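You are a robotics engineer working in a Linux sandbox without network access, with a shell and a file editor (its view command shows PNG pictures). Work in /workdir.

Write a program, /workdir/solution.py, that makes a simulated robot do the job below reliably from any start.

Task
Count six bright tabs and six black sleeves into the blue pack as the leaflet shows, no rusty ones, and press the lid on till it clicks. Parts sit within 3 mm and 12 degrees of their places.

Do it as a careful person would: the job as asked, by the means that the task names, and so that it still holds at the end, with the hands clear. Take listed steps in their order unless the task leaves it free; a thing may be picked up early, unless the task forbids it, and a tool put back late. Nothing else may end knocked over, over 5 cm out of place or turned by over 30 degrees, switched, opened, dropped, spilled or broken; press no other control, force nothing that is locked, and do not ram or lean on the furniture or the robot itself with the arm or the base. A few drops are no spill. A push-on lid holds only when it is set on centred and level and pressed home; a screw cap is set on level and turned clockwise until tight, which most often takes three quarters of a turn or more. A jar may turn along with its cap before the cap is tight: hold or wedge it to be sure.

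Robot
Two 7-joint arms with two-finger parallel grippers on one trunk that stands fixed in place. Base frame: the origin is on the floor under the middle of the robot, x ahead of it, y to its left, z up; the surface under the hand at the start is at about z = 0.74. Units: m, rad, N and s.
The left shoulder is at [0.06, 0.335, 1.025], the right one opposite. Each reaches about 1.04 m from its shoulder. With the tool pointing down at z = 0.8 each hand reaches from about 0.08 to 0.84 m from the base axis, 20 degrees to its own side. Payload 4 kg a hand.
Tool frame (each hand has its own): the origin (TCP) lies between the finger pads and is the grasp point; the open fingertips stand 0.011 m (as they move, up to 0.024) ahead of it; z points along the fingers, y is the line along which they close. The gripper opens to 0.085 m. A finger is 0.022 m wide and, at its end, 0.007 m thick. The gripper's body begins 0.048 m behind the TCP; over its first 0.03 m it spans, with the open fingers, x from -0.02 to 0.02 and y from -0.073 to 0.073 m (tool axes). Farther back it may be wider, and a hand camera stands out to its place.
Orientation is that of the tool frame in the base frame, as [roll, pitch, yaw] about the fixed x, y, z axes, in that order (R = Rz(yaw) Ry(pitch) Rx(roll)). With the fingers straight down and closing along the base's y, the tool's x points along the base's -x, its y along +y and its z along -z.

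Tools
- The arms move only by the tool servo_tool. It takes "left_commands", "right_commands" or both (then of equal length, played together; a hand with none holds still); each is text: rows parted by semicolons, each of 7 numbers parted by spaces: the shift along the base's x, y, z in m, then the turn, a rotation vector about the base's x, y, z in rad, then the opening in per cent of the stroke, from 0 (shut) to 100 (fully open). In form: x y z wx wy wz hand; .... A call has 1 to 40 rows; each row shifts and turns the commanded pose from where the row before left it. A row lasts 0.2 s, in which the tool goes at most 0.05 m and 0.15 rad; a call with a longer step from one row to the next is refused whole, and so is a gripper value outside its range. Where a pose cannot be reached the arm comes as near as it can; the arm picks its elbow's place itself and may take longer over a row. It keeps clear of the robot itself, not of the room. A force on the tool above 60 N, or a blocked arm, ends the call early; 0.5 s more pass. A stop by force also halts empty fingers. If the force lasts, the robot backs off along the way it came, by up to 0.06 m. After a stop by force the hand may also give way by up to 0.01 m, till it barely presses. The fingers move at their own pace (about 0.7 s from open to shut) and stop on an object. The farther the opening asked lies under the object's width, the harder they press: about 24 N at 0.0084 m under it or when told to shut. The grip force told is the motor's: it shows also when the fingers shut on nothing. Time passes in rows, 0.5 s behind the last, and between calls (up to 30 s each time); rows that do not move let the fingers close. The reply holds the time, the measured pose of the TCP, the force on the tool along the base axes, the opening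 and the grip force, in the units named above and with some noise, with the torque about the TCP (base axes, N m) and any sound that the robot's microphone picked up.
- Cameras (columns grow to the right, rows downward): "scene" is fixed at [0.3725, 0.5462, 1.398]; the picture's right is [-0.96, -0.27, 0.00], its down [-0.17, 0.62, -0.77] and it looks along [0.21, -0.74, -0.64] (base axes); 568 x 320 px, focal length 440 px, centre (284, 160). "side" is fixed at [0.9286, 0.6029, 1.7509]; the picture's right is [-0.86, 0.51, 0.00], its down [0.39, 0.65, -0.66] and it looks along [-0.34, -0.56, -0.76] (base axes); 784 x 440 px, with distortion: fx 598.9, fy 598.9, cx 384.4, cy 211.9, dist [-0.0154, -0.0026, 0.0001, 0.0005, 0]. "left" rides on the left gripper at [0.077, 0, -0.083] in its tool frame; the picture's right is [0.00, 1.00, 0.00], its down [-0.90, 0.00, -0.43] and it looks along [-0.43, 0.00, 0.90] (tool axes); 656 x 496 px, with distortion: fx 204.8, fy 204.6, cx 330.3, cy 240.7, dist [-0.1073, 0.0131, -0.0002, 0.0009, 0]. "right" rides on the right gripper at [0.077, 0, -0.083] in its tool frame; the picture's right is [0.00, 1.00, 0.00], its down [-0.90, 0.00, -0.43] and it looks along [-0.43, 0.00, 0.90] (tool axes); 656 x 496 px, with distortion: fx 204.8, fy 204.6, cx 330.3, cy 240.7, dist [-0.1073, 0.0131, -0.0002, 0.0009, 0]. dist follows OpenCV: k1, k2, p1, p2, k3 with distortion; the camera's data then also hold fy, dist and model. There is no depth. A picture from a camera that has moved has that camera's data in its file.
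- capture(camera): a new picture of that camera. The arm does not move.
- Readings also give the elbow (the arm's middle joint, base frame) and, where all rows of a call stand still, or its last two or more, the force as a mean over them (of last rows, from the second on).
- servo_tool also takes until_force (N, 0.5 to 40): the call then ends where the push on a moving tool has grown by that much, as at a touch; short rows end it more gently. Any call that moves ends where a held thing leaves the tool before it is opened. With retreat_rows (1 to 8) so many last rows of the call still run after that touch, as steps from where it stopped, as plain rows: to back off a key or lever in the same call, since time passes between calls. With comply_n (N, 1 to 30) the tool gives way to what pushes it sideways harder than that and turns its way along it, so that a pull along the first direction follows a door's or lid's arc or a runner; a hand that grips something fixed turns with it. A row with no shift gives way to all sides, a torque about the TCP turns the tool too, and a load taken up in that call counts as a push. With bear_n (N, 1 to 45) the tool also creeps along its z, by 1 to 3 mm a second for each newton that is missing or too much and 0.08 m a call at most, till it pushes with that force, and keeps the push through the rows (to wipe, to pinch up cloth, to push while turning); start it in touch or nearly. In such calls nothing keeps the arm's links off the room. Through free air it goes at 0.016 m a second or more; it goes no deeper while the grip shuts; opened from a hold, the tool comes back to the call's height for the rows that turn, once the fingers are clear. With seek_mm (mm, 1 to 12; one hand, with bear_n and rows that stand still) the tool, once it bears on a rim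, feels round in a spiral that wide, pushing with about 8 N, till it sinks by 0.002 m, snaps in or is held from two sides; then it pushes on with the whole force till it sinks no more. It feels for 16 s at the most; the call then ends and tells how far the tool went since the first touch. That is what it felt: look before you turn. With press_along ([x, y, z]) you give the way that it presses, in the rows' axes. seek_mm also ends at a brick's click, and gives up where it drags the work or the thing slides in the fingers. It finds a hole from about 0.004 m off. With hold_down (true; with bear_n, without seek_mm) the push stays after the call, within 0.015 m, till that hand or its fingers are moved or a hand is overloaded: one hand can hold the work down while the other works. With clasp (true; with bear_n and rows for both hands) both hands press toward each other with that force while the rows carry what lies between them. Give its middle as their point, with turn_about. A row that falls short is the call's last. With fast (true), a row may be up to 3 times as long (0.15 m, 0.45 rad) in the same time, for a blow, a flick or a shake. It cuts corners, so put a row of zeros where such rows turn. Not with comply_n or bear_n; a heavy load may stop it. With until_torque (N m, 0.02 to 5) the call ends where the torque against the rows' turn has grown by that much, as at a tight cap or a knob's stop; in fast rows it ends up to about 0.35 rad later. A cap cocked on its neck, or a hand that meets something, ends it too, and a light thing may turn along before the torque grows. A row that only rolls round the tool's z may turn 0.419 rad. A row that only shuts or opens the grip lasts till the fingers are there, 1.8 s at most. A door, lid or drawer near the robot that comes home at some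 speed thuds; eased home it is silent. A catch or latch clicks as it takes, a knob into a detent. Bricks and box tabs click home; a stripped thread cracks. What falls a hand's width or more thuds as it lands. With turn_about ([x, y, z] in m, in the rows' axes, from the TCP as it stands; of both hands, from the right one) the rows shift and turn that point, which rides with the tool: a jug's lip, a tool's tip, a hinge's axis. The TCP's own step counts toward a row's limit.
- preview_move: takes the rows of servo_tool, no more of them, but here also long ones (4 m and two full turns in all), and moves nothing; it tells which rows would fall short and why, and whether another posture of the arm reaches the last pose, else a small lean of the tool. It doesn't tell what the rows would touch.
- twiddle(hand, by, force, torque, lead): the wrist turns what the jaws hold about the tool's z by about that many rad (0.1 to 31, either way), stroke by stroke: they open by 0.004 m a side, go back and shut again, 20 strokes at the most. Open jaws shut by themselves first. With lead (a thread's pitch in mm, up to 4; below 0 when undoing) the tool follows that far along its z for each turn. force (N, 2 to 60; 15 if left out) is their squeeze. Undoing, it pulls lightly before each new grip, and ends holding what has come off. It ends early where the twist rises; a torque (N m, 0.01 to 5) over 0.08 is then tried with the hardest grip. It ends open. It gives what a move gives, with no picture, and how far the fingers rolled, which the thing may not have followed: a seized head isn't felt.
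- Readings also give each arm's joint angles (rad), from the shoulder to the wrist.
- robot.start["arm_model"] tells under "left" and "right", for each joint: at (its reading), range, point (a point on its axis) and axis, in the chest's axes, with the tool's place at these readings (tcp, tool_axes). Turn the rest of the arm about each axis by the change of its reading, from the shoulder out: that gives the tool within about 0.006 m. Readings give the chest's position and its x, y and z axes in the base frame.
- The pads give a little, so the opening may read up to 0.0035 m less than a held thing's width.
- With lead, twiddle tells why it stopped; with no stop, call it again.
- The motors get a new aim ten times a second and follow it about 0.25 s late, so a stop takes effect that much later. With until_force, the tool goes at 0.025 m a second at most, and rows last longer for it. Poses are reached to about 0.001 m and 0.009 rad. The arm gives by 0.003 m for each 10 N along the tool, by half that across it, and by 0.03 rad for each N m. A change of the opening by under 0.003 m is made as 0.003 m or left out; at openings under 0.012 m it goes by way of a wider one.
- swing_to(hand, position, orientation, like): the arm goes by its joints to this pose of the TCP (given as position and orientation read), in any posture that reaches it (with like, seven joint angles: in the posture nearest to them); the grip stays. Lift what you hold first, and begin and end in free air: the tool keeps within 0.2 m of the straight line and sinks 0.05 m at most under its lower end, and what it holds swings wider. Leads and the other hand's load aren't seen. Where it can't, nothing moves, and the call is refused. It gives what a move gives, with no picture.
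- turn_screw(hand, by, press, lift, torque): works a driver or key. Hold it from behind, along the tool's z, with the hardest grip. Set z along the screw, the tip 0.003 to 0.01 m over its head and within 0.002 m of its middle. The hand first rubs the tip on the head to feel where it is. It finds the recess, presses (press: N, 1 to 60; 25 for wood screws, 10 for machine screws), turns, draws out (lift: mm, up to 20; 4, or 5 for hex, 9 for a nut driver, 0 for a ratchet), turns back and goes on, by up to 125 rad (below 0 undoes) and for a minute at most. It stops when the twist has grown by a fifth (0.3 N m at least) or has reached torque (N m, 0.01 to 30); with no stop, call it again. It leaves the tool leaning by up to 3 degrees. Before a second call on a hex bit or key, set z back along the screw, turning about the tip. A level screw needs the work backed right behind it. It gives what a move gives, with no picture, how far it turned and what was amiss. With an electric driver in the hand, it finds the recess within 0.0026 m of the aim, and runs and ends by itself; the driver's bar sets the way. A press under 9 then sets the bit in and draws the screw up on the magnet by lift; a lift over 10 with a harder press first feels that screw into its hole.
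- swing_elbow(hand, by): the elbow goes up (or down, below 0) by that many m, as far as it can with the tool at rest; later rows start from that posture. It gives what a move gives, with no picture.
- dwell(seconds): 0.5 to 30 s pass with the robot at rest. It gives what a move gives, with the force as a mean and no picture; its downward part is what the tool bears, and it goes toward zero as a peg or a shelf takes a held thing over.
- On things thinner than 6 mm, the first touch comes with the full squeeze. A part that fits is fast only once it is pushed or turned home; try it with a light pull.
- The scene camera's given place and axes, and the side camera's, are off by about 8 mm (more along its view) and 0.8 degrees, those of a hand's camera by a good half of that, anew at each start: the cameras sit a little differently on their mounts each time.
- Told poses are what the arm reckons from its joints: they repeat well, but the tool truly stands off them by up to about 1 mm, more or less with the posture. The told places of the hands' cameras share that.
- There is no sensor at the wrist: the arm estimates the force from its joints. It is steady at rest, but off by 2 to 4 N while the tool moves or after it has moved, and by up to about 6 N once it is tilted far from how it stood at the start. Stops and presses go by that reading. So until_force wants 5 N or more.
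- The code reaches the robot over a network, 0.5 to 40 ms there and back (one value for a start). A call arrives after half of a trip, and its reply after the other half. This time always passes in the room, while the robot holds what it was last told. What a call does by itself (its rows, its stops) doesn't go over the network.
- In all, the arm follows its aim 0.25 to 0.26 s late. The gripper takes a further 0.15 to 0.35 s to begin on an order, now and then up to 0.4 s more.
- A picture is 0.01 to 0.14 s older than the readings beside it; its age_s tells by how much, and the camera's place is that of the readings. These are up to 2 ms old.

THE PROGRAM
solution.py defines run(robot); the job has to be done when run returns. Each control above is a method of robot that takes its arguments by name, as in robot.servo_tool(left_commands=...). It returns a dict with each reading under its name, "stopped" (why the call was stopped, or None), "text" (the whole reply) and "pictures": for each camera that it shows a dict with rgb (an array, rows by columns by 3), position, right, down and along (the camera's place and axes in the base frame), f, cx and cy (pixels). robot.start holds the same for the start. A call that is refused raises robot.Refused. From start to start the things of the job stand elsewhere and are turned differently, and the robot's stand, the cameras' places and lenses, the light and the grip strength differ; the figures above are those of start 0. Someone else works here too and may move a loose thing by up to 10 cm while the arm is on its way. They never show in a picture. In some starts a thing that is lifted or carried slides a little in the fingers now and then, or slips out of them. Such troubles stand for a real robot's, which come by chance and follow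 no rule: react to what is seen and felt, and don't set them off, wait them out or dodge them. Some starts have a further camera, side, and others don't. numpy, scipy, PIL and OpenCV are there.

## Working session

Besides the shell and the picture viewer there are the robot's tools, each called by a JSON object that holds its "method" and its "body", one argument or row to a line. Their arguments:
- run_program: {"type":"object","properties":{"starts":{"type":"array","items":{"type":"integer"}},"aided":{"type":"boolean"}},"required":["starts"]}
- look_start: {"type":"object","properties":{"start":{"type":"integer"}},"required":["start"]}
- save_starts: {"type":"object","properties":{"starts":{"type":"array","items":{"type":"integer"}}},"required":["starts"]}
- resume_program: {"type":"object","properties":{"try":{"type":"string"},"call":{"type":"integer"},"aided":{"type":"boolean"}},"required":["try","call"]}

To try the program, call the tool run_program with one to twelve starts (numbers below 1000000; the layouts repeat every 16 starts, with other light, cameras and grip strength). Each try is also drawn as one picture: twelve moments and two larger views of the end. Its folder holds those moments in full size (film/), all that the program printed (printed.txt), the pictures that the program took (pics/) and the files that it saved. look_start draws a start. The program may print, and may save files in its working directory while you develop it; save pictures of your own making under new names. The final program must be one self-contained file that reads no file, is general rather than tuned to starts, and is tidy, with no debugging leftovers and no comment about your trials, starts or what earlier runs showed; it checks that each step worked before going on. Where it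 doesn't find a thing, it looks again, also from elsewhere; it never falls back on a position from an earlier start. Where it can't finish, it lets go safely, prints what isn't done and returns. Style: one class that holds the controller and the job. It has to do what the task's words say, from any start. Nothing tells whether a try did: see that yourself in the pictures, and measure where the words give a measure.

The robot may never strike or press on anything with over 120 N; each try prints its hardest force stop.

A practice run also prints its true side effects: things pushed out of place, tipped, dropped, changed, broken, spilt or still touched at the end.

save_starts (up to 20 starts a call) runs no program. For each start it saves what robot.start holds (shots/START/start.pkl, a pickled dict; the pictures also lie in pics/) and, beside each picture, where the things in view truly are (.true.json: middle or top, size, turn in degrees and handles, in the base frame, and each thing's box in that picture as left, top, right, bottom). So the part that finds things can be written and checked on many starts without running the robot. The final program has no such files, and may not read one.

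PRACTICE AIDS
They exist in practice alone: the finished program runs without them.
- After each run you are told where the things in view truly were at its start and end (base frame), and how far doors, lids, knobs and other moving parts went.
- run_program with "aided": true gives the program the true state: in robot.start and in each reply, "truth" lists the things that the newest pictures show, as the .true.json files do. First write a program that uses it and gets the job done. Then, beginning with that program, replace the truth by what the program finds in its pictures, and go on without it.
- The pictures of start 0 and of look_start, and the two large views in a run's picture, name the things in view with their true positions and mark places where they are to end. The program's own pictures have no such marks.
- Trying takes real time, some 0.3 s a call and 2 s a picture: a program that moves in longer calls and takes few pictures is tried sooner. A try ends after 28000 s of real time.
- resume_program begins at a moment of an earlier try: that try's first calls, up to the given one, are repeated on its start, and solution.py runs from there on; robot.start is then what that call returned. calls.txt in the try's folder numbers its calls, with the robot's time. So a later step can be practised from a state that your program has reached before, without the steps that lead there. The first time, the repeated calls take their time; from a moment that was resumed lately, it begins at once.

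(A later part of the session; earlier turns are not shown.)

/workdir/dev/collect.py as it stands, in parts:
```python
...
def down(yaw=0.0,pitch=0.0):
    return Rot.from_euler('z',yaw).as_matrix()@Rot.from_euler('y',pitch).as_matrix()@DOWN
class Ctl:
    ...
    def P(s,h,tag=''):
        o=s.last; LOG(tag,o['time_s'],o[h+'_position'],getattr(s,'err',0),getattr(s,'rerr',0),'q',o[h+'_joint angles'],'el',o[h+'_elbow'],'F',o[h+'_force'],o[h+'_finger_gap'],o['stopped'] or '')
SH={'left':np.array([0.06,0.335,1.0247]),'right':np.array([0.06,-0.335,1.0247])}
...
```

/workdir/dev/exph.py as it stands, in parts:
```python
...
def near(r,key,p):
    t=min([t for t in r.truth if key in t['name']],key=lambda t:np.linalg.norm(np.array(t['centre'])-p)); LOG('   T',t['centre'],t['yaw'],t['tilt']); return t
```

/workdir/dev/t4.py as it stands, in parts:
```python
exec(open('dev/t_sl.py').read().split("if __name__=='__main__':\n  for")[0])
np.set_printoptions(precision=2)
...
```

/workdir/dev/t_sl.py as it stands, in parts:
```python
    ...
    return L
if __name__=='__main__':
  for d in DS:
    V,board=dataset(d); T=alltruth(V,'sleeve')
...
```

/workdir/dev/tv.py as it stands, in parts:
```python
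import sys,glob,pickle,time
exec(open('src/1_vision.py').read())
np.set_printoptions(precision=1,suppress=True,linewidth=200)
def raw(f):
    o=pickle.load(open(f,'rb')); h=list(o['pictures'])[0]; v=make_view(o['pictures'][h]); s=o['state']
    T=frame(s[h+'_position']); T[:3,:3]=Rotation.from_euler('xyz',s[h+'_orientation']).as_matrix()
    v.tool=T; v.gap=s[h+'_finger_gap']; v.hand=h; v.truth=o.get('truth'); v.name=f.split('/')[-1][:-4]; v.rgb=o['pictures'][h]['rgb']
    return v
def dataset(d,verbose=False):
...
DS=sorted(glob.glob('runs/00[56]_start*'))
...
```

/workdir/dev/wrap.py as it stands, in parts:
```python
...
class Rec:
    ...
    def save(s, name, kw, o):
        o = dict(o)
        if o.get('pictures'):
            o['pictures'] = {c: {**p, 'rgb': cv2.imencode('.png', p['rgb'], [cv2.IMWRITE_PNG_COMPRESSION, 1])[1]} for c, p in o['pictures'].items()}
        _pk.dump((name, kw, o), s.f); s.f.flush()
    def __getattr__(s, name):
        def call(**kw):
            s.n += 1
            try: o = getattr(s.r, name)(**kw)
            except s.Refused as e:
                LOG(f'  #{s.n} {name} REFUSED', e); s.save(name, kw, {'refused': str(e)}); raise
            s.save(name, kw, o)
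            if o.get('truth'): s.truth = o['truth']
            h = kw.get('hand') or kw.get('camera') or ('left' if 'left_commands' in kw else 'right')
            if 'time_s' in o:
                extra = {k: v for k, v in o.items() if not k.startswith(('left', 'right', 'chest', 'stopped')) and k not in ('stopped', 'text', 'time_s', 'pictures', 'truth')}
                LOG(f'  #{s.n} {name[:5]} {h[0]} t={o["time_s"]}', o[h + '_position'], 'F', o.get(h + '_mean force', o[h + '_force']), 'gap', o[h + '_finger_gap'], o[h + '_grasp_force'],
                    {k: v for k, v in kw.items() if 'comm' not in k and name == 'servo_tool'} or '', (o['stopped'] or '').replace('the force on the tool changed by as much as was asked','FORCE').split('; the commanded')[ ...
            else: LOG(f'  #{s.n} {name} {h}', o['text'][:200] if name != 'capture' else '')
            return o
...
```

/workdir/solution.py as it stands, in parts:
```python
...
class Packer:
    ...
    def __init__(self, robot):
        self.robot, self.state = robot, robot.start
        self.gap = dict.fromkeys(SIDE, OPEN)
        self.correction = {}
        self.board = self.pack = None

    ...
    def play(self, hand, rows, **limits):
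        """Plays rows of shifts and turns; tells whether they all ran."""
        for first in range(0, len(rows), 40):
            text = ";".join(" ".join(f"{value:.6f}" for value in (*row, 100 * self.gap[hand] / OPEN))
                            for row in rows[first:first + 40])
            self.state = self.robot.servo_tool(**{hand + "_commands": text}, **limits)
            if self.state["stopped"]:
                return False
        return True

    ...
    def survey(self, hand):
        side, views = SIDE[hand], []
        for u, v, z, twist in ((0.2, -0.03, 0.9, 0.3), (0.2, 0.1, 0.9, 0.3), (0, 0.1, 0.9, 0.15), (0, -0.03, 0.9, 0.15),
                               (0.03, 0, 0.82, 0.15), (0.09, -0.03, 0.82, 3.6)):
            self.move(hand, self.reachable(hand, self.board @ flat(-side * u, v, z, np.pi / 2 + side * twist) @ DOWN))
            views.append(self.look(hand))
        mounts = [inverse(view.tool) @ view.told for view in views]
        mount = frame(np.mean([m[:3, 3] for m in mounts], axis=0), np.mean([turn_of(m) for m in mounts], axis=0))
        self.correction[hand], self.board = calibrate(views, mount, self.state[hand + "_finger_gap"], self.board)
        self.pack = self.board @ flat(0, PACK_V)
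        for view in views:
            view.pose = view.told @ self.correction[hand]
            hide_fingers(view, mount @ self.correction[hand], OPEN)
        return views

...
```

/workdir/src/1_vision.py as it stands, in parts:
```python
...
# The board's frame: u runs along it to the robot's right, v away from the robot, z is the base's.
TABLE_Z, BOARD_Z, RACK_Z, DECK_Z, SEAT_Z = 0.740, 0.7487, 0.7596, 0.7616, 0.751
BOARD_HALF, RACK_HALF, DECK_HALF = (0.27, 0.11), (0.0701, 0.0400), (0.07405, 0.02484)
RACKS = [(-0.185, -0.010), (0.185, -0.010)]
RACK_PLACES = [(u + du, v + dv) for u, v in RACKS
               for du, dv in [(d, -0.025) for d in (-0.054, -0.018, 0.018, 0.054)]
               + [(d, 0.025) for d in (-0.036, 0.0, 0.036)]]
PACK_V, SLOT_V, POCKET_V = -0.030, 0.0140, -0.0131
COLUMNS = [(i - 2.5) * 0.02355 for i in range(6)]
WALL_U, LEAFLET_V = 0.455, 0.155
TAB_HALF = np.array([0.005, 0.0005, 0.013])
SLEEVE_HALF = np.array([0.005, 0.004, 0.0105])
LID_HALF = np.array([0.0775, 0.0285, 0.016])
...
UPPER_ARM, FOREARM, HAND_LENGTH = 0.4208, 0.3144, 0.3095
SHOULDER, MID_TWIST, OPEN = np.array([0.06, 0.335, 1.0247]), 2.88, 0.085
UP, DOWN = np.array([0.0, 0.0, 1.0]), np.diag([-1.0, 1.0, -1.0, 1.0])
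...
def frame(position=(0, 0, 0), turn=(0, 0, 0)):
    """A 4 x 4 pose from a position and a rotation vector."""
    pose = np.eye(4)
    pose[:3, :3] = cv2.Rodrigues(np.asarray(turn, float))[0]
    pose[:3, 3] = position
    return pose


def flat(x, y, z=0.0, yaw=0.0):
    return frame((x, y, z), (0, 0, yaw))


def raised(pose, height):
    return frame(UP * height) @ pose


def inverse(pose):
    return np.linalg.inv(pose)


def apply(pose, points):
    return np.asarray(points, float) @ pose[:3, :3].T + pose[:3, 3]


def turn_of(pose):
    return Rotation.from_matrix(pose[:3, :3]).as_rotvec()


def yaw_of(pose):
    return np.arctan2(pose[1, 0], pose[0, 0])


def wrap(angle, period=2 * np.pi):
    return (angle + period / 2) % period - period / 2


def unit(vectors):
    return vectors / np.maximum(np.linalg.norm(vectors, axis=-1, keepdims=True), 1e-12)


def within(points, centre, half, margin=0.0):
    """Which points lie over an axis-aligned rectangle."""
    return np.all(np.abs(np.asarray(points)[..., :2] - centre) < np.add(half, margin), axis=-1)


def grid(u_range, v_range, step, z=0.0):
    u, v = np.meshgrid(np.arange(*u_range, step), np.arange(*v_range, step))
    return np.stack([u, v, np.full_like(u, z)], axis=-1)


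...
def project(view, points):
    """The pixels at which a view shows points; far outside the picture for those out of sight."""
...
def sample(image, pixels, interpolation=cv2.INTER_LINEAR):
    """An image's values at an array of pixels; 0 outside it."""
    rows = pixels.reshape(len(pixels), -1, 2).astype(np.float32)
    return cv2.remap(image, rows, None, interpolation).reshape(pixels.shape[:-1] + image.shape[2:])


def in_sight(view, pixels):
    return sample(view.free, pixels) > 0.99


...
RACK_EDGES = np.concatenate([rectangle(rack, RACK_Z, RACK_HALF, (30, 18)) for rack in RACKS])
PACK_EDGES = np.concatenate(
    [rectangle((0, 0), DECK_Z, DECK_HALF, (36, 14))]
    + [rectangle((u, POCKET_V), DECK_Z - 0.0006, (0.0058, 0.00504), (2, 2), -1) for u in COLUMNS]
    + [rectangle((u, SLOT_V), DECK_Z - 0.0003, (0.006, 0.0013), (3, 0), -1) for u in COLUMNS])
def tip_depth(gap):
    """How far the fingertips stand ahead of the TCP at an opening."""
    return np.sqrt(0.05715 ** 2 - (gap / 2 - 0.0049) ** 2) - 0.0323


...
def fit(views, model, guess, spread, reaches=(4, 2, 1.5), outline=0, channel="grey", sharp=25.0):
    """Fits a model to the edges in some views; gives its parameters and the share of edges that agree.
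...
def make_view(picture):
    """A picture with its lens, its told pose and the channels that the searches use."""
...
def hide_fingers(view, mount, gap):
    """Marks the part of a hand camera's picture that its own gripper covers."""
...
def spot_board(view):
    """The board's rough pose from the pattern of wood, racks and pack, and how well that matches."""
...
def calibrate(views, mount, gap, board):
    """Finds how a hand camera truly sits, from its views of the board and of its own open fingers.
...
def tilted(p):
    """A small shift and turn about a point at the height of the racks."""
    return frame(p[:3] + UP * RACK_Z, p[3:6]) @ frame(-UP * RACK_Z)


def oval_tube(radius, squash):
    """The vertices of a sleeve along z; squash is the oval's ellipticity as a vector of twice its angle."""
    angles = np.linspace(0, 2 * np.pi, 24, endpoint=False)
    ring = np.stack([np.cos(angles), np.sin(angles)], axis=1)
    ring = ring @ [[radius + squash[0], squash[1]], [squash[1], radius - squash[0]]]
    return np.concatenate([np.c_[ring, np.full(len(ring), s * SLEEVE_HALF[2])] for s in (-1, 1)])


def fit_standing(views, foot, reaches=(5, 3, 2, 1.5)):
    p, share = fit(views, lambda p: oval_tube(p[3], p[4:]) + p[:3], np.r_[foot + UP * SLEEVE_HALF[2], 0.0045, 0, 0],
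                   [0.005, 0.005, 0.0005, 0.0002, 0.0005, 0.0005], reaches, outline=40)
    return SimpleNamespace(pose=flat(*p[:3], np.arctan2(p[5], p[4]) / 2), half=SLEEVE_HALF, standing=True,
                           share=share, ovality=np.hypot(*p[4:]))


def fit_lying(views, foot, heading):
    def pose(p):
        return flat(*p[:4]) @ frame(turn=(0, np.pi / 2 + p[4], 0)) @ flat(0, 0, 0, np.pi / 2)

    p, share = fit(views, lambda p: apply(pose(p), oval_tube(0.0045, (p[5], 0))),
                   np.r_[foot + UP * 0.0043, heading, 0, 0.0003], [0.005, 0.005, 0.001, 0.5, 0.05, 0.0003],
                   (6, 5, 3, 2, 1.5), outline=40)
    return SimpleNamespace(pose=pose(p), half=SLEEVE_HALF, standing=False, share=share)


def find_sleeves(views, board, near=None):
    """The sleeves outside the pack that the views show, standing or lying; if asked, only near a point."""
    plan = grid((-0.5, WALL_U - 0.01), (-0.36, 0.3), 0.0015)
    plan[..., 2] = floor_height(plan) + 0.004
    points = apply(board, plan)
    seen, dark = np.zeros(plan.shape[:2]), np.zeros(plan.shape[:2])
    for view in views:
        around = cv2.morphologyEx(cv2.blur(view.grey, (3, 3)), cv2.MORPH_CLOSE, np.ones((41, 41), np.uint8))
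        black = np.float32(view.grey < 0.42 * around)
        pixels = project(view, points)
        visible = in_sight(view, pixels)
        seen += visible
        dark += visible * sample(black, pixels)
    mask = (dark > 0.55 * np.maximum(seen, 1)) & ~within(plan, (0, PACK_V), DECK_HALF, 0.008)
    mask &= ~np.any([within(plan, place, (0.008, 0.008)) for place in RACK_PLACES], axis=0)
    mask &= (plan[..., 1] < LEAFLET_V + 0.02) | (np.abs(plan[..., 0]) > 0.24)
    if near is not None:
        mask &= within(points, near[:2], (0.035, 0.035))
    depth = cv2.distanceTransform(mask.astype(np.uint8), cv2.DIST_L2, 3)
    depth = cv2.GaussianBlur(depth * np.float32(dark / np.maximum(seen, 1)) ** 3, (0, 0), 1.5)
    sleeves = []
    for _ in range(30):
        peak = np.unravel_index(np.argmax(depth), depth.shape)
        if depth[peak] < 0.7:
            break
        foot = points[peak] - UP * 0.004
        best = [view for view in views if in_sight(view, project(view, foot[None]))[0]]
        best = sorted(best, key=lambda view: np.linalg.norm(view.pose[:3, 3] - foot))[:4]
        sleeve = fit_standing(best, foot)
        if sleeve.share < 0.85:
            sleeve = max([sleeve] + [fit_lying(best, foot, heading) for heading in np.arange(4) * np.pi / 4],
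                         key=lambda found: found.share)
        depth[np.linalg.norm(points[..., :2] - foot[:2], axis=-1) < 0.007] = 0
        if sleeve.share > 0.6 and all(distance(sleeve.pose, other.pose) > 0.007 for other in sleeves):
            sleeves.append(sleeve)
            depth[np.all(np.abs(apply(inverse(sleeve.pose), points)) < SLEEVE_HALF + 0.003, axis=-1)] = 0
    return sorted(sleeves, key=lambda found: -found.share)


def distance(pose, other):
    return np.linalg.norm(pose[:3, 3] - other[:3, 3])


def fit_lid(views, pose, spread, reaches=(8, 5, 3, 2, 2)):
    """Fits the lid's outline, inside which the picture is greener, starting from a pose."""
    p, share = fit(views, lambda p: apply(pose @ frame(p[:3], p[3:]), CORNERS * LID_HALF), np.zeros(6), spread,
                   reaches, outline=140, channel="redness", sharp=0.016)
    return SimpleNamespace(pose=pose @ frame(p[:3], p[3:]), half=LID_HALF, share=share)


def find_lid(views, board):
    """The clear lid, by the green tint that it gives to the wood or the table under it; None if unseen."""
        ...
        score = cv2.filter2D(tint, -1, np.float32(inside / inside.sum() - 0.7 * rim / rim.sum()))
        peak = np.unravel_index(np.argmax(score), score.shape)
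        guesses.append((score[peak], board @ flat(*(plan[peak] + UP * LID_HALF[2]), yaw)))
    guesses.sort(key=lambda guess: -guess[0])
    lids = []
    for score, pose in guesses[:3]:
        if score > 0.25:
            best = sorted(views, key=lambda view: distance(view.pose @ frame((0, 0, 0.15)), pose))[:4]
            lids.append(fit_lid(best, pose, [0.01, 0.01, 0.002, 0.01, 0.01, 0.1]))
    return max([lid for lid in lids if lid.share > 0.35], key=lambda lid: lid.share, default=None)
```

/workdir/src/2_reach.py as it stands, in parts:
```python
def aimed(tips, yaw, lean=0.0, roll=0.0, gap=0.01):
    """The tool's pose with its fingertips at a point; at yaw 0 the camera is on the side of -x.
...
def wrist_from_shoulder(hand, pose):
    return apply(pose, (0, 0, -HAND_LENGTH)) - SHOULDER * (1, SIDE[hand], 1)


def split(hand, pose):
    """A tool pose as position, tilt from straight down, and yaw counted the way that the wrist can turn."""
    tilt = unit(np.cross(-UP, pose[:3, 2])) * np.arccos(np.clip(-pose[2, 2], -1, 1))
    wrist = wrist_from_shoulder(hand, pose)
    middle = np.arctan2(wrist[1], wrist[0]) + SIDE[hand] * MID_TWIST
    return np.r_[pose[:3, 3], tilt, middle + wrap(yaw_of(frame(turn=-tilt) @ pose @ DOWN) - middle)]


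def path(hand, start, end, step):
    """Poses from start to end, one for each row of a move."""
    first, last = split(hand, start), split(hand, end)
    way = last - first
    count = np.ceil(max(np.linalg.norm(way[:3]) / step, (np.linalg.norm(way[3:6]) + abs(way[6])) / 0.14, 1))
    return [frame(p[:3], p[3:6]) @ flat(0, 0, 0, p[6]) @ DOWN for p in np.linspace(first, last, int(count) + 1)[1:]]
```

```bash
cd /workdir && python3 - <<'EOF'
s=open('src/1_vision.py').read()
s=s.replace("""TABLE_Z, BOARD_Z, RACK_Z, DECK_Z, SEAT_Z = 0.740, 0.7487, 0.7596, 0.7616, 0.751
""","""TABLE_Z, BOARD_Z, RACK_Z, DECK_Z = 0.740, 0.7487, 0.7596, 0.7616
RACK_SEAT_Z, PACK_SEAT_Z, LID_SEAT_Z = 0.751, 0.7518, 0.753
""")
s=s.replace('''def find_sleeves(views, board, near=None):
    """The sleeves outside the pack that the views show, standing or lying; if asked, only near a point."""''','''def find_sleeves(views, board):
    """The sleeves outside the pack that the views show, standing or lying."""''')
s=s.replace("""    if near is not None:
        mask &= within(points, near[:2], (0.035, 0.035))
""","")
s=s.replace("all(distance(sleeve.pose, other.pose) > 0.007 for other in sleeves)","all(distance(sleeve.pose, other.pose) > 0.011 for other in sleeves)")
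s+='''

def facing(views, pose, points):
    """Up to three views that show some points, those with the best sight of a pose's xz plane first."""
    def quality(view):
        ray = view.pose[:3, 3] - pose[:3, 3]
        return abs(ray @ pose[:3, 1]) / np.linalg.norm(ray) ** 3

    clear = [view for view in views if in_sight(view, project(view, apply(pose, points))).all()]
    return sorted(clear, key=quality, reverse=True)[:3]


def find_tabs(views, board):
    """The tabs that stand in the racks, each marked as rusty or not."""
    face = grid((-0.004, 0.005), (-0.002, 0.013), 0.002).reshape(-1, 3)[:, (0, 2, 1)]
    around = grid((-0.011, 0.012), (-0.011, 0.012), 0.022, RACK_Z - RACK_SEAT_Z - TAB_HALF[2]).reshape(-1, 3)
    tabs = []
    for place in RACK_PLACES:
        pose = board @ flat(*place, RACK_SEAT_Z + TAB_HALF[2])
        rust, rim = [], []
        for view in facing(views, pose, np.r_[face, around]):
            side = np.sign(apply(inverse(pose), view.pose[:3, 3])[1])
            front = around * (0.2, 0, 1) + (0, side * 0.0028, 0)
            on_face, in_front, on_rack = (project(view, apply(pose, points)) for points in (face, front, around))
            rust.append(sample(view.redness, on_face).mean() - np.median(sample(view.redness, on_rack)))
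            rim.append(sample(view.grey, in_front).mean() / np.median(sample(view.grey, on_rack)))
        if rust and (np.median(rust) > 0.07 or np.median(rim) > 0.66):
            tabs.append(SimpleNamespace(pose=pose, half=TAB_HALF, rusty=np.median(rust) > 0.07))
    return tabs


def sight(view, pose, edges):
    """The pose of the board or the pack as one view shows it; None if it isn't near the given one."""
    p, share = fit([view], lambda p: apply(pose @ tilted(p), edges), np.zeros(6),
                   [0.003, 0.003, 0.0004, 0.001, 0.001, 0.02], (5, 3, 2, 1.5), sharp=15)
    return pose @ flat(*p[:3], p[5]) if share > 0.4 else None
'''
open('src/1_vision.py','w').write(s)
EOF
cat >> src/2_reach.py <<'EOF'


def strain(hand, pose):
    """How awkward a tool pose is for an arm with its elbow up; infinite where it is out of reach."""
    wrist = wrist_from_shoulder(hand, pose)
    reach = np.linalg.norm(wrist)
    if not 0.3 < reach < 0.72 or wrist[0] < 0.2:
        return np.inf
    elbow_axis = unit(np.cross(UP, wrist))
    dip = np.arccos((FOREARM ** 2 + reach ** 2 - UPPER_ARM ** 2) / (2 * FOREARM * reach))
    forearm = apply(frame(turn=elbow_axis * dip), wrist / reach)
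    wrist_axis = unit(np.cross(forearm, pose[:3, 2]))
    bend = np.arccos(forearm @ pose[:3, 2])
    twist = wrap(SIDE[hand] * np.arctan2(-wrist_axis @ pose[:3, 0], wrist_axis @ pose[:3, 1]) - MID_TWIST)
    if not 0.35 < bend < 1.85 or abs(twist) > 2.5 or wrist_axis @ elbow_axis < -0.1:
        return np.inf
    return (reach / 0.72) ** 12 + (twist / 2.5) ** 4 + ((bend - 1.1) / 0.75) ** 4 + 1 - wrist_axis @ elbow_axis


def within_reach(hand, pose):
    """The pose with the fingers leaning away from the shoulder as far as it takes to reach it."""
    outward = unit(np.cross(-UP, wrist_from_shoulder(hand, pose)))
    poses = [frame(pose[:3, 3], outward * lean) @ frame(turn=turn_of(pose)) for lean in np.arange(0, 0.8, 0.03)]
    return next((p for p in poses if np.linalg.norm(wrist_from_shoulder(hand, p)) < 0.712), poses[-1])


def hand_boxes(gap):
    """The middles and half sizes of boxes round the fingers, the gripper and its camera, in the tool's frame."""
    tip = tip_depth(gap)
    boxes = [((0, 0, -0.068), (0.02, 0.073, 0.02)), ((0, 0, -0.21), (0.048, 0.048, 0.13)),
             ((0.07, 0, -0.1), (0.033, 0.025, 0.026))]
    for s in (-1, 1):
        boxes += [((0, s * (gap / 2 + 0.004), tip - 0.019), (0.011, 0.004, 0.019)),
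                  ((0, s * (gap / 2 + 0.011), tip - 0.025), (0.011, 0.004, 0.015)),
                  ((0, s * (gap / 2 + 0.018), tip - 0.055), (0.018, 0.018, 0.017))]
    return np.moveaxis(np.array(boxes), 1, 0)


def clearance(pose, boxes, things):
    """The narrowest gap between some boxes that ride with a pose and any of the things."""
    if not things:
        return np.inf
    middles, halves = boxes
    local, sizes = inverse(pose) @ np.array([t.pose for t in things]), np.array([t.half for t in things])
    axes, apart = local[:, :3, :3], local[:, :3, 3] - middles[:, None]
    along_own = np.abs(apart) - halves[:, None] - np.einsum("mij,mj->mi", np.abs(axes), sizes)
    along_theirs = np.abs(np.einsum("nmi,mij->nmj", apart, axes)) - np.einsum("ni,mij->nmj", halves, np.abs(axes))
    return np.maximum(along_own.max(axis=-1), (along_theirs - sizes).max(axis=-1)).min()


def fixtures(board):
    """Boxes for the table, the board, the racks, the pack, the leaning leaflet and the wall."""
    blocks = [((0, 0), (1, 1), TABLE_Z), ((0, 0), BOARD_HALF, BOARD_Z), ((WALL_U + 0.1, 0), (0.12, 1), 2),
              ((0, PACK_V), np.add(DECK_HALF, 0.002), DECK_Z), ((0, PACK_V), np.add(DECK_HALF, 0.012), 0.755)]
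    blocks += [(rack, RACK_HALF, RACK_Z) for rack in RACKS]
    leaflet = board @ frame((0, LEAFLET_V, TABLE_Z), (-0.58, 0, 0)) @ frame((0, 0.02, 0.16))
    return [SimpleNamespace(pose=leaflet, half=(0.25, 0.02, 0.17))] + [
        SimpleNamespace(pose=board @ flat(*middle), half=(*half, top)) for middle, half, top in blocks]


def grasps(heights, leans, yaws=(0, np.pi), shifts=(0,), rolls=(0,), gap=0.01):
    """Tool poses about an upright thing's middle, with the lowest corner of the pads at the given heights."""
    return [flat(0, 0, 0, yaw) @ aimed((shift, 0, height + PAD_HALF * abs(np.sin(lean))), 0, lean, roll, gap)
            for height, lean, yaw, shift, roll in product(heights, leans, yaws, shifts, rolls)]


def turned(poses, count):
    """Each pose at so many headings."""
    return [frame(pose[:3, 3], UP * 2 * np.pi * i / count) @ frame(turn=turn_of(pose))
            for pose in poses for i in range(count)]


LYING = frame(turn=(0, np.pi / 2, 0)) @ flat(0, 0, 0, np.pi / 2)
TAB_GRASPS = grasps([0.001], np.arange(-5, 6) * 0.1)
SLEEVE_GRASPS = grasps([0.0025, 0.0045], [0], shifts=(0, -0.005, 0.005)) + grasps([0.002], [-0.2, -0.1, 0.1, 0.2])
FETCH_GRASPS = grasps([-0.005, 0.0, 0.004], [0], np.arange(24) * np.pi / 12, (0, -0.006, 0.006)) + grasps(
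    [-0.007, -0.001], np.arange(-5, 0) * 0.15, np.arange(24) * np.pi / 12)
LYING_GRASPS = [inverse(LYING) @ grasp for grasp in grasps(
    [-0.0028], np.arange(-4, 5) * 0.15, shifts=(0, -0.007, 0.007), rolls=(0, -0.15, 0.15))]
RAISING_GRASPS = [inverse(LYING) @ flat(0, 0, 0, yaw) @ aimed((0.0055, 0, -0.003), 0, lean) @ frame((PAD_HALF, 0, 0))
                  for yaw in (0, np.pi) for lean in (0.95, 1.05)]
LID_GRASPS = grasps([-0.004], np.arange(-2, 3) * 0.1, gap=2 * LID_HALF[1])
LID_FETCH_GRASPS = grasps([-0.002, 0.004], np.arange(-4, 5) * 0.12, shifts=(0, -0.025, 0.025),
                          rolls=np.arange(-3, 4) * 0.08, gap=2 * LID_HALF[1])
EOF
sed -i 's/^SHOULDER, MID_TWIST, OPEN = .*/SHOULDER, MID_TWIST = np.array([0.06, 0.335, 1.0247]), 2.88\nELBOW_UP = [0.2, 0.15, 0.0, 1.86, 0.0, 1.13, 1.4]\nOPEN, PAD_HALF, TRAVEL_Z = 0.085, 0.011, 0.85/' src/1_vision.py
cat > src/3_job.py <<'EOF'


SURVEY = [(0.2, -0.03, 0.9, 0.3), (0.2, 0.1, 0.9, 0.3), (0.0, 0.1, 0.9, 0.15), (0.0, -0.03, 0.9, 0.15)]
CLOSE_LOOKS = [(0.03, 0.0, 0.82, 0.15), (0.09, -0.03, 0.82, 3.6)]
WIDER_SURVEY = [(0.3, 0.1, 0.88, 1.0), (0.3, -0.05, 0.9, 4.6), (0.25, -0.2, 0.92, 2.4), (0.05, -0.15, 0.92, 3.0),
                (0.08, 0.08, 0.88, 1.8)]


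class Packer:
    """The controller of both arms, and the job. A step that doesn't work out raises RuntimeError."""

    def __init__(self, robot):
        self.robot, self.state = robot, robot.start
        self.gap = dict.fromkeys(SIDE, OPEN)
        self.working = None
        self.sounds = ""
        self.correction = {}
        self.board = self.pack = self.lid = None
        self.tabs, self.sleeves = [], []
        self.slots, self.pockets = [False] * len(COLUMNS), [False] * len(COLUMNS)
        self.closed = False

    # Moving and sensing

    def tool(self, hand):
        return frame(self.state[hand + "_position"],
                     Rotation.from_euler("xyz", self.state[hand + "_orientation"]).as_rotvec())

    def play(self, hand, rows, **limits):
        """Plays rows of shifts and turns; tells whether they all ran."""
        for first in range(0, len(rows), 40):
            text = ";".join(" ".join(f"{value:.6f}" for value in (*row, 100 * self.gap[hand] / OPEN))
                            for row in rows[first:first + 40])
            self.state = self.robot.servo_tool(**{hand + "_commands": text}, **limits)
            self.sounds += str(self.state.get("heard", ""))
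            if self.state["stopped"]:
                return False
        return True

    def move(self, hand, *targets, step=0.035):
        """Goes through some poses, and makes sure of arriving at the last."""
        for _ in range(3):
            poses = [self.tool(hand)]
            for target in targets:
                poses += path(hand, poses[-1], target, step)
            rows = [np.r_[(b - a)[:3, 3], turn_of(b @ inverse(a))] for a, b in zip(poses, poses[1:])]
            if not self.play(hand, rows + [np.zeros(6)]):
                raise RuntimeError(f"the {hand} arm was stopped on its way")
            miss = inverse(targets[-1]) @ self.tool(hand)
            if np.linalg.norm(miss[:3, 3]) < 0.003 and np.linalg.norm(turn_of(miss)) < 0.025:
                return
            targets = targets[-1:]
        raise RuntimeError(f"the {hand} arm fell short")

    def travel(self, hand, target):
        """Goes up, across above everything on the table, and down to a pose; the other arm makes room first."""
        if self.working not in (None, hand):
            self.park(self.working)
        self.working = hand
        above = [raised(pose, TRAVEL_Z - pose[2, 3]) for pose in (self.tool(hand), target) if pose[2, 3] < TRAVEL_Z]
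        self.move(hand, *above, target)

    def park(self, hand):
        """Brings an arm to rest in front of its shoulder, open and with its elbow up."""
        rest = flat(0.40, SIDE[hand] * 0.27, 1.0, SIDE[hand] * np.pi / 2) @ DOWN
        if self.working == hand:
            self.travel(hand, rest)
            self.working = None
        if np.abs(np.subtract(self.state[hand + "_joint angles"], ELBOW_UP)).max() > 0.5:
            self.state = self.robot.swing_to(hand=hand, position=rest[:3, 3].tolist(), like=ELBOW_UP,
                                             orientation=Rotation.from_matrix(rest[:3, :3]).as_euler("xyz").tolist())

    def line_up(self, hand, target):
        """Moves to a pose, then trims the fingertips' place by the arm's smallest steps."""
        self.move(hand, target, step=0.01)
        for _ in range(3):
            miss = np.round(apply(target, (0, 0, 0.035)) - apply(self.tool(hand), (0, 0, 0.035)), 3)[:2]
            if not miss.any():
                break
            self.play(hand, [np.r_[miss, np.zeros(4)], np.zeros(6)])

    def lower(self, hand, target, beyond=0.0, step=0.0015):
        """Goes straight down to a pose's height, or beyond, till it touches; gives the height that is left."""
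        depth = self.tool(hand)[2, 3] - target[2, 3] + beyond
        count = max(int(np.ceil(depth / step)), 1)
        self.play(hand, [(0, 0, -depth / count, 0, 0, 0)] * count + [np.zeros(6)], until_force=6)
        return self.tool(hand)[2, 3] - target[2, 3]

    def lift(self, hand, height):
        self.move(hand, raised(self.tool(hand), height), step=0.006)

    def grip(self, hand, gap):
        self.gap[hand] = gap
        self.play(hand, np.zeros((3, 6)))

    def holds(self, hand, thing):
        width = self.state[hand + "_finger_gap"]
        return max(2 * thing.half[1] - 0.003, 0.0003) < width < 2 * thing.half[1] + 0.004

    def look(self, hand):
        view = make_view(self.robot.capture(camera=hand)["pictures"][hand])
        view.mount = inverse(self.tool(hand)) @ view.told
        view.gap = self.state[hand + "_finger_gap"]
        return self.corrected(hand, view) if hand in self.correction else view

    def corrected(self, hand, view):
        view.pose = view.told @ self.correction[hand]
        hide_fingers(view, view.mount @ self.correction[hand], view.gap)
        return view

    def tour(self, hand, stops):
        """Views from stops over the hand's half of the board, each as distance from the middle, v, z and twist."""
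        side, views = SIDE[hand], []
        self.gap[hand] = OPEN
        for u, v, z, twist in stops:
            self.travel(hand, within_reach(hand, self.board @ flat(-side * u, v, z, np.pi / 2 + side * twist) @ DOWN))
            views.append(self.look(hand))
        return views

    # Finding things

    def find_board(self):
        """Finds the board roughly in the first pictures, else from above with each hand."""
        spots = [spot_board(make_view(picture)) for picture in self.state["pictures"].values()]
        for hand in ("right", "left"):
            self.park(hand)
        for hand, x in product(SIDE, (0.45, 0.6)):
            if max(score for score, _ in spots) < 0.6:
                self.travel(hand, flat(x, SIDE[hand] * 0.15, 1.0, SIDE[hand] * 0.3) @ DOWN)
                spots.append(spot_board(self.look(hand)))
        score, self.board = max(spots, key=lambda spot: spot[0])
        if score < 0.4:
            raise RuntimeError("the work board wasn't found")

    def calibrate_camera(self, hand):
        """Finds how a hand's camera sits and where exactly the board is; gives the views taken for that."""
        views = []
        for stops in (SURVEY + CLOSE_LOOKS, WIDER_SURVEY):
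            views += self.tour(hand, stops)
            mount = frame(np.mean([view.mount[:3, 3] for view in views], axis=0),
                          np.mean([turn_of(view.mount) for view in views], axis=0))
            result = calibrate(views, mount, views[0].gap, self.board)
            if result:
                self.correction[hand], self.board = result
                self.pack = self.board @ flat(0, PACK_V)
                return [self.corrected(hand, view) for view in views]
        raise RuntimeError(f"the {hand} camera doesn't make out the work board")

    def take_stock(self, views=None):
        """Looks over the whole work place, and more widely if something is missing."""
        hands = sorted(SIDE, key=lambda hand: hand != self.working)
        views = views or [view for hand in hands for view in self.tour(hand, SURVEY)]
        for wider in (*reversed(hands), None):
            self.tabs = find_tabs(views, self.board)
            self.sleeves = find_sleeves(views, self.board)
            self.lid = find_lid(views, self.board)
            if wider is None or self.lid and self.lid.share > 0.55 and len(self.sleeves) >= self.pockets.count(False):
                return
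            views += self.tour(wider, WIDER_SURVEY)

    # Planning

    def seat(self, column, v, half):
        return self.pack @ flat(COLUMNS[column], v, PACK_SEAT_Z + half[2])

    def loose_things(self, but):
        packed = [SimpleNamespace(pose=self.seat(column, v, half), half=half)
                  for row, v, half in ((self.slots, SLOT_V, TAB_HALF), (self.pockets, POCKET_V, SLEEVE_HALF))
                  for column in np.flatnonzero(row)]
        return [thing for thing in (*packed, *self.tabs, *self.sleeves, self.lid) if thing and thing is not but]

    def judge(self, thing, gap):
        """A function that rates a hand's pose at work on a thing: infinite if out of reach or in collision."""
        boxes, fixed, loose = hand_boxes(gap), fixtures(self.board), self.loose_things(but=thing)

        def effort(hand, pose):
            awkward = strain(hand, pose)
            if awkward == np.inf or clearance(pose, boxes, fixed) < 0.0005:
                return np.inf
            room = clearance(pose, boxes, loose)
            lean = np.linalg.norm(pose[:2, 2]) + 2 * abs(pose[2, 1])
            return awkward + 3 * lean + 5 * np.exp(-room / 0.003) if room > 0.0015 else np.inf

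        return effort

    def plan(self, thing, holds, goals, gap):
        """The easiest hand and hold for taking a thing to one of some goals; None if there is no way."""
        effort, best = self.judge(thing, gap), None
        picks = [(effort(hand, thing.pose @ hold) + 0.2 * (hand != self.working)
                  + np.linalg.norm(apply(hold, (0, 0, 0.024))) / thing.half.max(), hand, hold)
                 for hand in SIDE for hold in holds]
        for first, hand, hold in sorted(picks, key=lambda pick: pick[0]):
            if first >= (best.cost - best.second / 2 if best else np.inf):
                break
            for index, goal in enumerate(goals):
                second = effort(hand, goal @ hold) + abs(goal[1, 3] - SIDE[hand] * SHOULDER[1])
                if first + second < (best.cost if best else np.inf):
                    best = SimpleNamespace(cost=first + second, second=second, hand=hand, hold=hold, goal=goal,
                                           index=index, gap=gap)
        return best

    def free_spots(self, thing, height):
        """Poses on the bare table in front of the board where a thing has room to be set down."""
        spots = [self.board @ flat(u, v, TABLE_Z + height)
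                 for u in np.arange(-4, 5) * 0.05 for v in np.array([-0.145, -0.19]) - thing.half[1]]
        box, others = (np.zeros((1, 3)), thing.half[None]), self.loose_things(but=thing)
        return [spot for spot in spots if clearance(spot, box, others) > 0.03
                and all(strain(hand, spot @ aimed((0, 0, 0), -np.pi / 2)) < np.inf for hand in SIDE)]

    # Handling

    def hover(self, way, pose, height=0.025):
        """Brings the hand above a thing's pose, in the planned hold, and looks."""
        self.travel(way.hand, raised(pose @ way.hold, height))
        return self.look(way.hand)

    def pick(self, way, thing):
        """Closes the hand that hovers over a thing on it."""
        hand, target = way.hand, thing.pose @ way.hold
        self.line_up(hand, raised(target, 0.02))
        if self.lower(hand, target, step=0.003) > 0.002:
            raise RuntimeError("the fingers met something on their way down")
        self.grip(hand, max(2 * thing.half[1] - 0.008, 0))
        if not self.holds(hand, thing):
            raise RuntimeError("the fingers found nothing to hold")

    def release(self, way):
        self.grip(way.hand, way.gap)
        self.lift(way.hand, 0.03)

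    def set_down(self, way, thing):
        """Carries the held thing to a free spot."""
        target = way.goal @ way.hold
        self.lift(way.hand, 0.02)
        self.travel(way.hand, raised(target, 0.015))
        if not self.holds(way.hand, thing):
            raise RuntimeError("a part slipped from the fingers")
        self.lower(way.hand, target, beyond=0.0005)
        self.release(way)
        thing.pose = way.goal

    def insert(self, way, thing, depth):
        """Carries the held thing to the pack and lowers it into its place, feeling for that if it catches."""
        hand, place = way.hand, inverse(self.pack) @ way.goal
        self.lift(hand, 0.02)
        seen = sight(self.hover(way, way.goal, depth + 0.02), self.pack, PACK_EDGES)
        pack = self.pack if seen is None else seen
        for du, dv in ((0, 0), (0.0015, 0), (-0.0015, 0), (0, 0.0015), (0, -0.0015), (0.003, 0), (-0.003, 0)):
            if not self.holds(hand, thing):
                raise RuntimeError("a part slipped from the fingers")
            target = pack @ flat(du, dv) @ place @ way.hold
            self.line_up(hand, raised(target, depth + 0.005))
            if self.lower(hand, target, beyond=0.003) < 0.004:
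                self.release(way)
                return
            self.lift(hand, 0.004)
        raise RuntimeError("a part doesn't go into its place")

    # The job

    def pack_tab(self):
        columns = np.flatnonzero(np.logical_not(self.slots))
        goals = turned([self.seat(column, SLOT_V, TAB_HALF) for column in columns], 2)
        ways = [(self.plan(tab, TAB_GRASPS, goals, 0.014), tab) for tab in self.tabs if not tab.rusty]
        way, tab = min([pair for pair in ways if pair[0]], key=lambda pair: pair[0].cost, default=(None, None))
        if not way:
            raise RuntimeError("no bright tab is within reach")
        self.gap[way.hand] = way.gap
        board = sight(self.hover(way, tab.pose), self.board, RACK_EDGES)
        if board is None:
            raise RuntimeError("the rack isn't where it was")
        tab.pose = board @ inverse(self.board) @ tab.pose
        self.pick(way, tab)
        self.tabs = [other for other in self.tabs if other is not tab]
        self.insert(way, tab, DECK_Z - PACK_SEAT_Z)
        self.inspect(way.hand, columns[way.index // 2])
        self.slots[columns[way.index // 2]] = True

    def inspect(self, hand, column):
        side = SIDE[hand]
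        self.gap[hand] = 0.05
        self.travel(hand, within_reach(hand, self.pack @ flat(COLUMNS[column] - side * 0.02, 0, 0.83, np.pi / 2 + side * 0.7) @ DOWN))
        return self.look(hand)

    def look_down_on(self, sleeve):
        """Measures which way a standing sleeve's oval lies, with a camera right above it."""
        effort, options = self.judge(None, OPEN), []
        for hand, yaw, lean in product(SIDE, np.arange(16) * np.pi / 8, (-0.2, -0.33)):
            pose = aimed((0, 0, 0.797), yaw, lean, gap=OPEN)
            pose[:2, 3] += (sleeve.pose[:3, 3] - apply(pose, self.camera[hand]))[:2]
            options.append((effort(hand, pose) + (hand != self.working), hand, pose))
        cost, hand, pose = min(options, key=lambda option: option[0])
        if cost < np.inf:
            self.gap[hand] = OPEN
            self.travel(hand, pose)
            self.refit(sleeve, self.look(hand), turn=True)

    def refit(self, sleeve, view, turn=False):
        """Corrects a sleeve's pose from a close view."""
        foot = sleeve.pose[:3, 3] - UP * SLEEVE_HALF[2 if sleeve.standing else 1]
        if sleeve.standing:
            seen = fit_standing([view], foot)
        else:
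            seen = fit_lying([view], foot, yaw_of(sleeve.pose @ inverse(LYING)))
        if seen.share < 0.6 or distance(seen.pose, sleeve.pose) > 0.005:
            raise RuntimeError("a sleeve isn't where it was")
        sleeve.pose[:2, 3] = seen.pose[:2, 3]
        if turn or not sleeve.standing:
            sleeve.pose[:3, :3] = seen.pose[:3, :3]

    def pick_sleeve(self, way, sleeve):
        self.gap[way.hand] = 0.03
        self.refit(sleeve, self.hover(way, sleeve.pose, 0.04))
        self.grip(way.hand, way.gap)
        self.pick(way, sleeve)

    def pack_sleeve(self):
        if not self.sleeves:
            raise RuntimeError("no more sleeves were found")
        columns = np.flatnonzero(np.logical_not(self.pockets))
        goals = turned([self.seat(column, POCKET_V, SLEEVE_HALF) for column in columns], 2)
        ways = [(self.plan(sleeve, SLEEVE_GRASPS, goals, 0.015), sleeve) for sleeve in self.sleeves if sleeve.standing]
        way, sleeve = min([pair for pair in ways if pair[0]], key=lambda pair: pair[0].cost + 2 * (pair[0].hand != self.working), default=(None, None))
        if not way:
            self.prepare_sleeve()
            return
        if self.working not in (None, way.hand):
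            self.park(self.working)
        self.working = way.hand
        self.look_down_on(sleeve)
        way = self.plan(sleeve, SLEEVE_GRASPS, goals, 0.015)
        if way:
            self.pick_sleeve(way, sleeve)
            self.sleeves = [other for other in self.sleeves if other is not sleeve]
            self.insert(way, sleeve, DECK_Z - PACK_SEAT_Z)
            self.inspect(way.hand, columns[way.index // 2])
            self.pockets[columns[way.index // 2]] = True

    def prepare_sleeve(self):
        """Fetches a sleeve that can't go straight into the pack to a free spot, or stands it up there."""
        for sleeve in sorted(self.sleeves, key=lambda found: not found.standing):
            upright = turned(self.free_spots(sleeve, SLEEVE_HALF[2]), 12)
            way = self.plan(sleeve, FETCH_GRASPS if sleeve.standing else RAISING_GRASPS, upright, 0.018)
            if not way and not sleeve.standing:
                effort = self.judge(sleeve, 0.018)
                spots = [spot @ LYING for spot in turned(self.free_spots(sleeve, SLEEVE_HALF[1]), 12)]
                ease = [min(effort(hand, spot @ hold) for hand in SIDE for hold in RAISING_GRASPS) for spot in spots]
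                way = self.plan(sleeve, LYING_GRASPS, [spots[i] for i in np.argsort(ease)[:12]], 0.018)
            if way:
                self.pick_sleeve(way, sleeve)
                self.set_down(way, sleeve)
                sleeve.standing = way.goal[2, 2] > 0.5
                return
        raise RuntimeError("no sleeve is within reach")

    def pick_lid(self, way):
        self.gap[way.hand] = way.gap
        views = [self.hover(way, self.lid.pose, height) for height in (0.07, 0.035)]
        seen = fit_lid(views, self.lid.pose, [0.004, 0.004, 0.0002, 0.001, 0.001, 0.04])
        if seen.share < 0.5:
            raise RuntimeError("the lid isn't where it was")
        self.lid = seen
        self.pick(way, self.lid)

    def put_lid_on(self):
        if not self.lid:
            raise RuntimeError("the lid wasn't found")
        way = self.plan(self.lid, LID_GRASPS, turned([self.pack @ flat(0, 0, LID_SEAT_Z + LID_HALF[2])], 2), 0.072)
        if way:
            self.pick_lid(way)
            self.sounds = ""
            self.insert(way, self.lid, DECK_Z - LID_SEAT_Z)
            self.press_lid(way.hand)
            return
        way = self.plan(self.lid, LID_FETCH_GRASPS, turned(self.free_spots(self.lid, LID_HALF[2]), 2), 0.072)
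        if not way:
            raise RuntimeError("the lid is out of reach")
        self.pick_lid(way)
        self.set_down(way, self.lid)

    def press_lid(self, hand):
        self.grip(hand, 0)
        top = within_reach(hand, self.pack @ aimed((0, 0, LID_SEAT_Z + 2 * LID_HALF[2]), np.pi / 2 * (1 + SIDE[hand])))
        self.move(hand, raised(top, 0.008))
        self.lower(hand, top, beyond=0.004)
        for force in (15, 30, 45):
            self.play(hand, np.zeros((8, 6)), bear_n=force, press_along=[0, 0, -1])
            if "snap" in self.sounds or "click" in self.sounds:
                self.closed = True
                break
        self.lift(hand, 0.03)

    def work(self):
        self.find_board()
        self.take_stock([view for hand in SIDE for view in self.calibrate_camera(hand)])
        setbacks = 0
        for _ in range(40):
            try:
                if not all(self.slots):
                    self.pack_tab()
                elif not all(self.pockets):
                    self.pack_sleeve()
                elif not self.closed:
                    self.put_lid_on()
                else:
                    break
            except RuntimeError as trouble:
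                print(trouble)
                setbacks += 1
                if self.working:
                    self.grip(self.working, min(self.state[self.working + "_finger_gap"] + 0.01, OPEN))
                    self.lift(self.working, 0.04)
                self.take_stock()
                if setbacks > 2:
                    break
        self.park(self.working)


def run(robot):
    Packer(robot).work()
EOF
python3 - <<'EOF'
s=open('/workdir/src/3_job.py').read()
s=s.replace("        self.correction = {}\n","        self.correction, self.camera = {}, {}\n")
s=s.replace("""                self.pack = self.board @ flat(0, PACK_V)
                return""","""                self.camera[hand] = (mount @ self.correction[hand])[:3, 3]
                self.pack = self.board @ flat(0, PACK_V)
                return""")
open('/workdir/src/3_job.py','w').write(s)
s=open('/workdir/src/1_vision.py').read()
# level poses snapped to the floor
s=s.replace("""    def pose(p):
        return flat(*p[:4]) @ frame(turn=(0, np.pi / 2 + p[4], 0)) @ flat(0, 0, 0, np.pi / 2)

    p, share = fit(views, lambda p: apply(pose(p), oval_tube(0.0045, (p[5], 0))),
                   np.r_[foot + UP * 0.0043, heading, 0, 0.0003], [0.005, 0.005, 0.001, 0.5, 0.05, 0.0003],
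                   (6, 5, 3, 2, 1.5), outline=40)
""","""    def pose(p):
        return flat(p[0], p[1], foot[2] + SLEEVE_HALF[1], p[2]) @ LYING

    p, share = fit(views, lambda p: apply(pose(p), oval_tube(0.0045, (0.0005, 0))), (*foot[:2], heading),
                   [0.005, 0.005, 0.5], (6, 5, 3, 2, 1.5), outline=40)
""")
s=s.replace("pose=flat(*p[:3], np.arctan2(p[5], p[4]) / 2), half=SLEEVE_HALF, standing=True,\n                           share=share, ovality","pose=flat(p[0], p[1], foot[2] + SLEEVE_HALF[2], np.arctan2(p[5], p[4]) / 2),\n                           half=SLEEVE_HALF, standing=True, share=share, ovality")
s=s.replace("def oval_tube(",'''LYING = frame(turn=(0, np.pi / 2, 0)) @ flat(0, 0, 0, np.pi / 2)


def oval_tube(''')
s=s.replace("[0.01, 0.01, 0.002, 0.01, 0.01, 0.1]))","[0.01, 0.01, 0.0002, 0.001, 0.001, 0.1]))")
open('/workdir/src/1_vision.py','w').write(s)
s=open('/workdir/src/2_reach.py').read()
s=s.replace("LYING = frame(turn=(0, np.pi / 2, 0)) @ flat(0, 0, 0, np.pi / 2)\n","")
open('/workdir/src/2_reach.py','w').write(s)
EOF
cat > dev/t5.py <<'EOF'
exec(open('dev/t_sl.py').read().split("if __name__=='__main__':\n  for")[0])
exec(open('src/2_reach.py').read()); exec(open('src/3_job.py').read())
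class Dry(Packer):
    def d(s,w,t,tag):
        T=t.pose@w.hold; s.out+=f' {tag}{w.hand[0]}{np.degrees(np.arccos(-T[2,2]*.99999)):.0f}:{w.cost:.1f}'; s.working=w.hand
    def hover(s,*a): pass
    def pick(s,w,t): s.d(w,t,'T')
    def pick_sleeve(s,w,t): s.d(w,t,'S' if t.standing else 'Ly')
    def pick_lid(s,w): s.d(w,s.lid,'LID')
    def insert(s,w,t,d): s.out+='>%d'%np.argmin(np.abs(np.array(COLUMNS)-(inverse(s.pack)@w.goal)[0,3]))
    def set_down(s,w,t): t.pose=w.goal; s.out+='>stage'
    def inspect(s,*a): pass
    def park(s,*a): pass
    def look_down_on(s,*a): pass
    def press_lid(s,*a): s.closed=True
sight=lambda v,p,e:p
for d in DS:
    V,board=dataset(d); vs=[v for v in V.values() if v.name.startswith(('sur','lid_a')) or v.name[-2:] in('_0','_3') and v.name[:3]=='cal']
    c=Dry(SimpleNamespace(start={})); c.board=board; c.pack=board@flat(0,PACK_V); c.out=''
    c.tabs=find_tabs(vs,board); c.sleeves=find_sleeves(vs,board); c.lid=find_lid(vs,board)
    print(d[-2:],''.join('R' if t.rusty else 'b' for t in c.tabs),len(c.sleeves),end='')
    t=time.time()
    try:
        for i in range(25):
            if not all(c.slots): c.pack_tab()
            elif c.sleeves: c.pack_sleeve()
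            elif not c.closed: c.put_lid_on()
    except RuntimeError as e: c.out+=' !! '+str(e)
    print(c.out,round(time.time()-t))
EOF
python3 dev/t5.py
```

```text
t0 bRbbbbRb 6 Tr0:0.8>5 Tr0:0.7>3 Tr0:1.1>1 Tr0:1.8>4 Tl0:1.9>0 Tl0:2.0>2 Sl0:2.3>0 Sl6:3.6>1 Sr0:2.0>5 Sr0:2.0>4 Sr0:2.1>3 Sr17:3.7>stage Sr0:2.5>2 LIDr0:1.0>2 1
11 bRbbbbRb 5 Tl0:1.3>0 Tl0:1.5>2 Tr0:1.8>5 Tl0:2.1>1 Tr0:2.4>4 Tr6:3.4>3 Sr0:2.5>5 Sr0:2.8>4 Sl0:2.3>0 Sl0:2.5>1 Sr26:4.7>stage Sr0:2.8>3 LIDr0:1.7>2 1
t9 bRbbbbRb 6 Tr0:0.9>5 Tr0:0.8>3 Tr0:1.1>1 Tr0:1.7>4 Tr11:3.6>2 Tr17:4.8>0 Sr0:2.0>5 Sr0:2.1>4 Sr0:2.1>3 Sr0:2.6>2 Sl6:4.4>0 Lyr0:1.3>stage Lyr0:0.6>stage Lyr0:0.7>stage Lyr0:0.7>stage Lyr0:0.7>stage Lyr0:0.7>stage Lyr0:0.7>stage Lyr0:0.7>stage Lyr0:0.7>stage Lyr0:0.7>stage Lyr0:0.7>stage Lyr0:0.7>stage Lyr0:0.7>stage Lyr0:0.7>stage 3
17 bRbbbbRb 5 Tr0:0.9>5 Tr0:0.8>3 Tl0:1.0>0 Tl0:1.3>1 Tl0:1.5>2 Tr0:1.5>4 Sr0:2.0>5 Sr0:2.1>4 Sr0:2.8>3 Sl0:2.1>0 Sl0:2.5>1 LIDl6:2.3>3 1
18 bRbbbbRb 6 Tr0:0.8>5 Tr0:0.7>2 Tr0:0.8>0 Tl0:1.4>1 Tl0:1.5>3 Tr0:1.7>4 Sr0:1.9>5 Sr0:2.1>4 Sr0:2.6>3 Sr0:2.2>2 Sr6:3.3>1 Sl0:2.2>0 LIDr0:1.4>3 1
19 bRbbRb 6 Tl0:0.9>0 Tl0:0.8>2 Tr0:1.0>5 Tl0:2.2>1 !! no bright tab is within reach 0
20 bRbbbRb 6 Tr0:0.9>5 Tr0:0.9>3 Tr0:1.8>1 Tl11:3.9>0 Tr23:5.0>4 !! no bright tab is within reach 0
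21 bRbbbbRb 6 Tl0:1.5>0 Tr0:1.6>5 Tr0:1.8>3 Tl0:2.2>1 Tl0:2.4>2 Tr0:2.7>4 Sr0:2.5>5 Sr0:2.6>4 Sr6:4.0>3 Sl0:2.4>0 Sl0:2.6>1 Sl17:3.8>stage Sl0:2.8>2 !! the lid wasn't found 1
23 bRbbbbRb 5 Tr0:0.9>5 Tr0:0.8>3 Tr0:1.1>1 Tr0:1.6>4 Tl0:1.9>0 Tl6:2.9>2 Sl0:2.5>0 Sl0:2.7>1 Sr0:2.0>5 Sr0:2.5>4 Sr6:3.6>3 LIDr11:2.7>2 1
24 bRbbbbRb 6 Tr0:1.1>5 Tr0:1.3>3 Tl0:1.9>0 Tl6:3.0>2 Tl6:3.3>1 !! no bright tab is within reach 0
26 bRbbbbRb 6 Tr0:1.0>5 Tr0:0.9>3 Tr0:1.3>1 Tr0:2.1>4 Tl11:3.7>0 Tl17:5.1>2 Sl6:4.2>0 Sr0:2.1>5 Sr0:2.2>4 Sr0:2.2>3 Sr0:2.4>2 Sl11:5.0>1 !! the lid wasn't found 1
28 bRbbbbRb 5 Tl0:1.5>0 Tl0:1.8>2 Tr0:1.8>5 Tr0:2.2>4 Tr6:3.3>3 Tl0:4.2>1 Sl0:2.8>0 Sl0:2.5>1 Sr0:2.5>5 Sr0:2.8>4 Lyr0:2.0>stage Lyl54:6.4>stage Sl0:2.7>2 LIDl5:2.7>stage LIDl0:1.4>2 1
29 bRbbbbRb 6 Tl0:1.0>0 Tl0:1.1>2 Tr0:1.2>5 Tr0:1.5>4 Tl0:1.6>1 Tr0:2.0>3 Sr0:2.2>5 Sr0:2.3>4 Sr0:2.4>3 Sr6:3.6>2 Sl0:2.2>0 Sl6:3.7>1 LIDr14:3.1>stage LIDr0:1.0>3 1
30 bRbbbbRb 6 Tr0:0.7>5 Tr0:0.6>3 Tr0:0.7>1 Tr0:1.3>4 Tl0:1.4>0 Tl0:1.5>2 Sl0:2.4>0 Sl0:2.2>1 Sl0:2.9>2 Sr0:1.9>5 Sr0:2.0>4 Sr0:2.7>3 LIDr0:1.7>2 1
31 bRbbbbRb 6 Tr0:0.7>5 Tr0:0.6>3 Tr0:0.7>1 Tr0:1.1>4 Tl0:1.5>0 Tl0:1.7>2 Sl0:2.3>0 Sl11:4.2>1 Sr0:2.0>5 Sr0:2.1>4 Sr0:2.3>3 Lyr0:1.4>stage Lyl0:0.9>stage Lyr54:6.5>stage Sr0:2.6>2 LIDr0:0.8>2 1
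```

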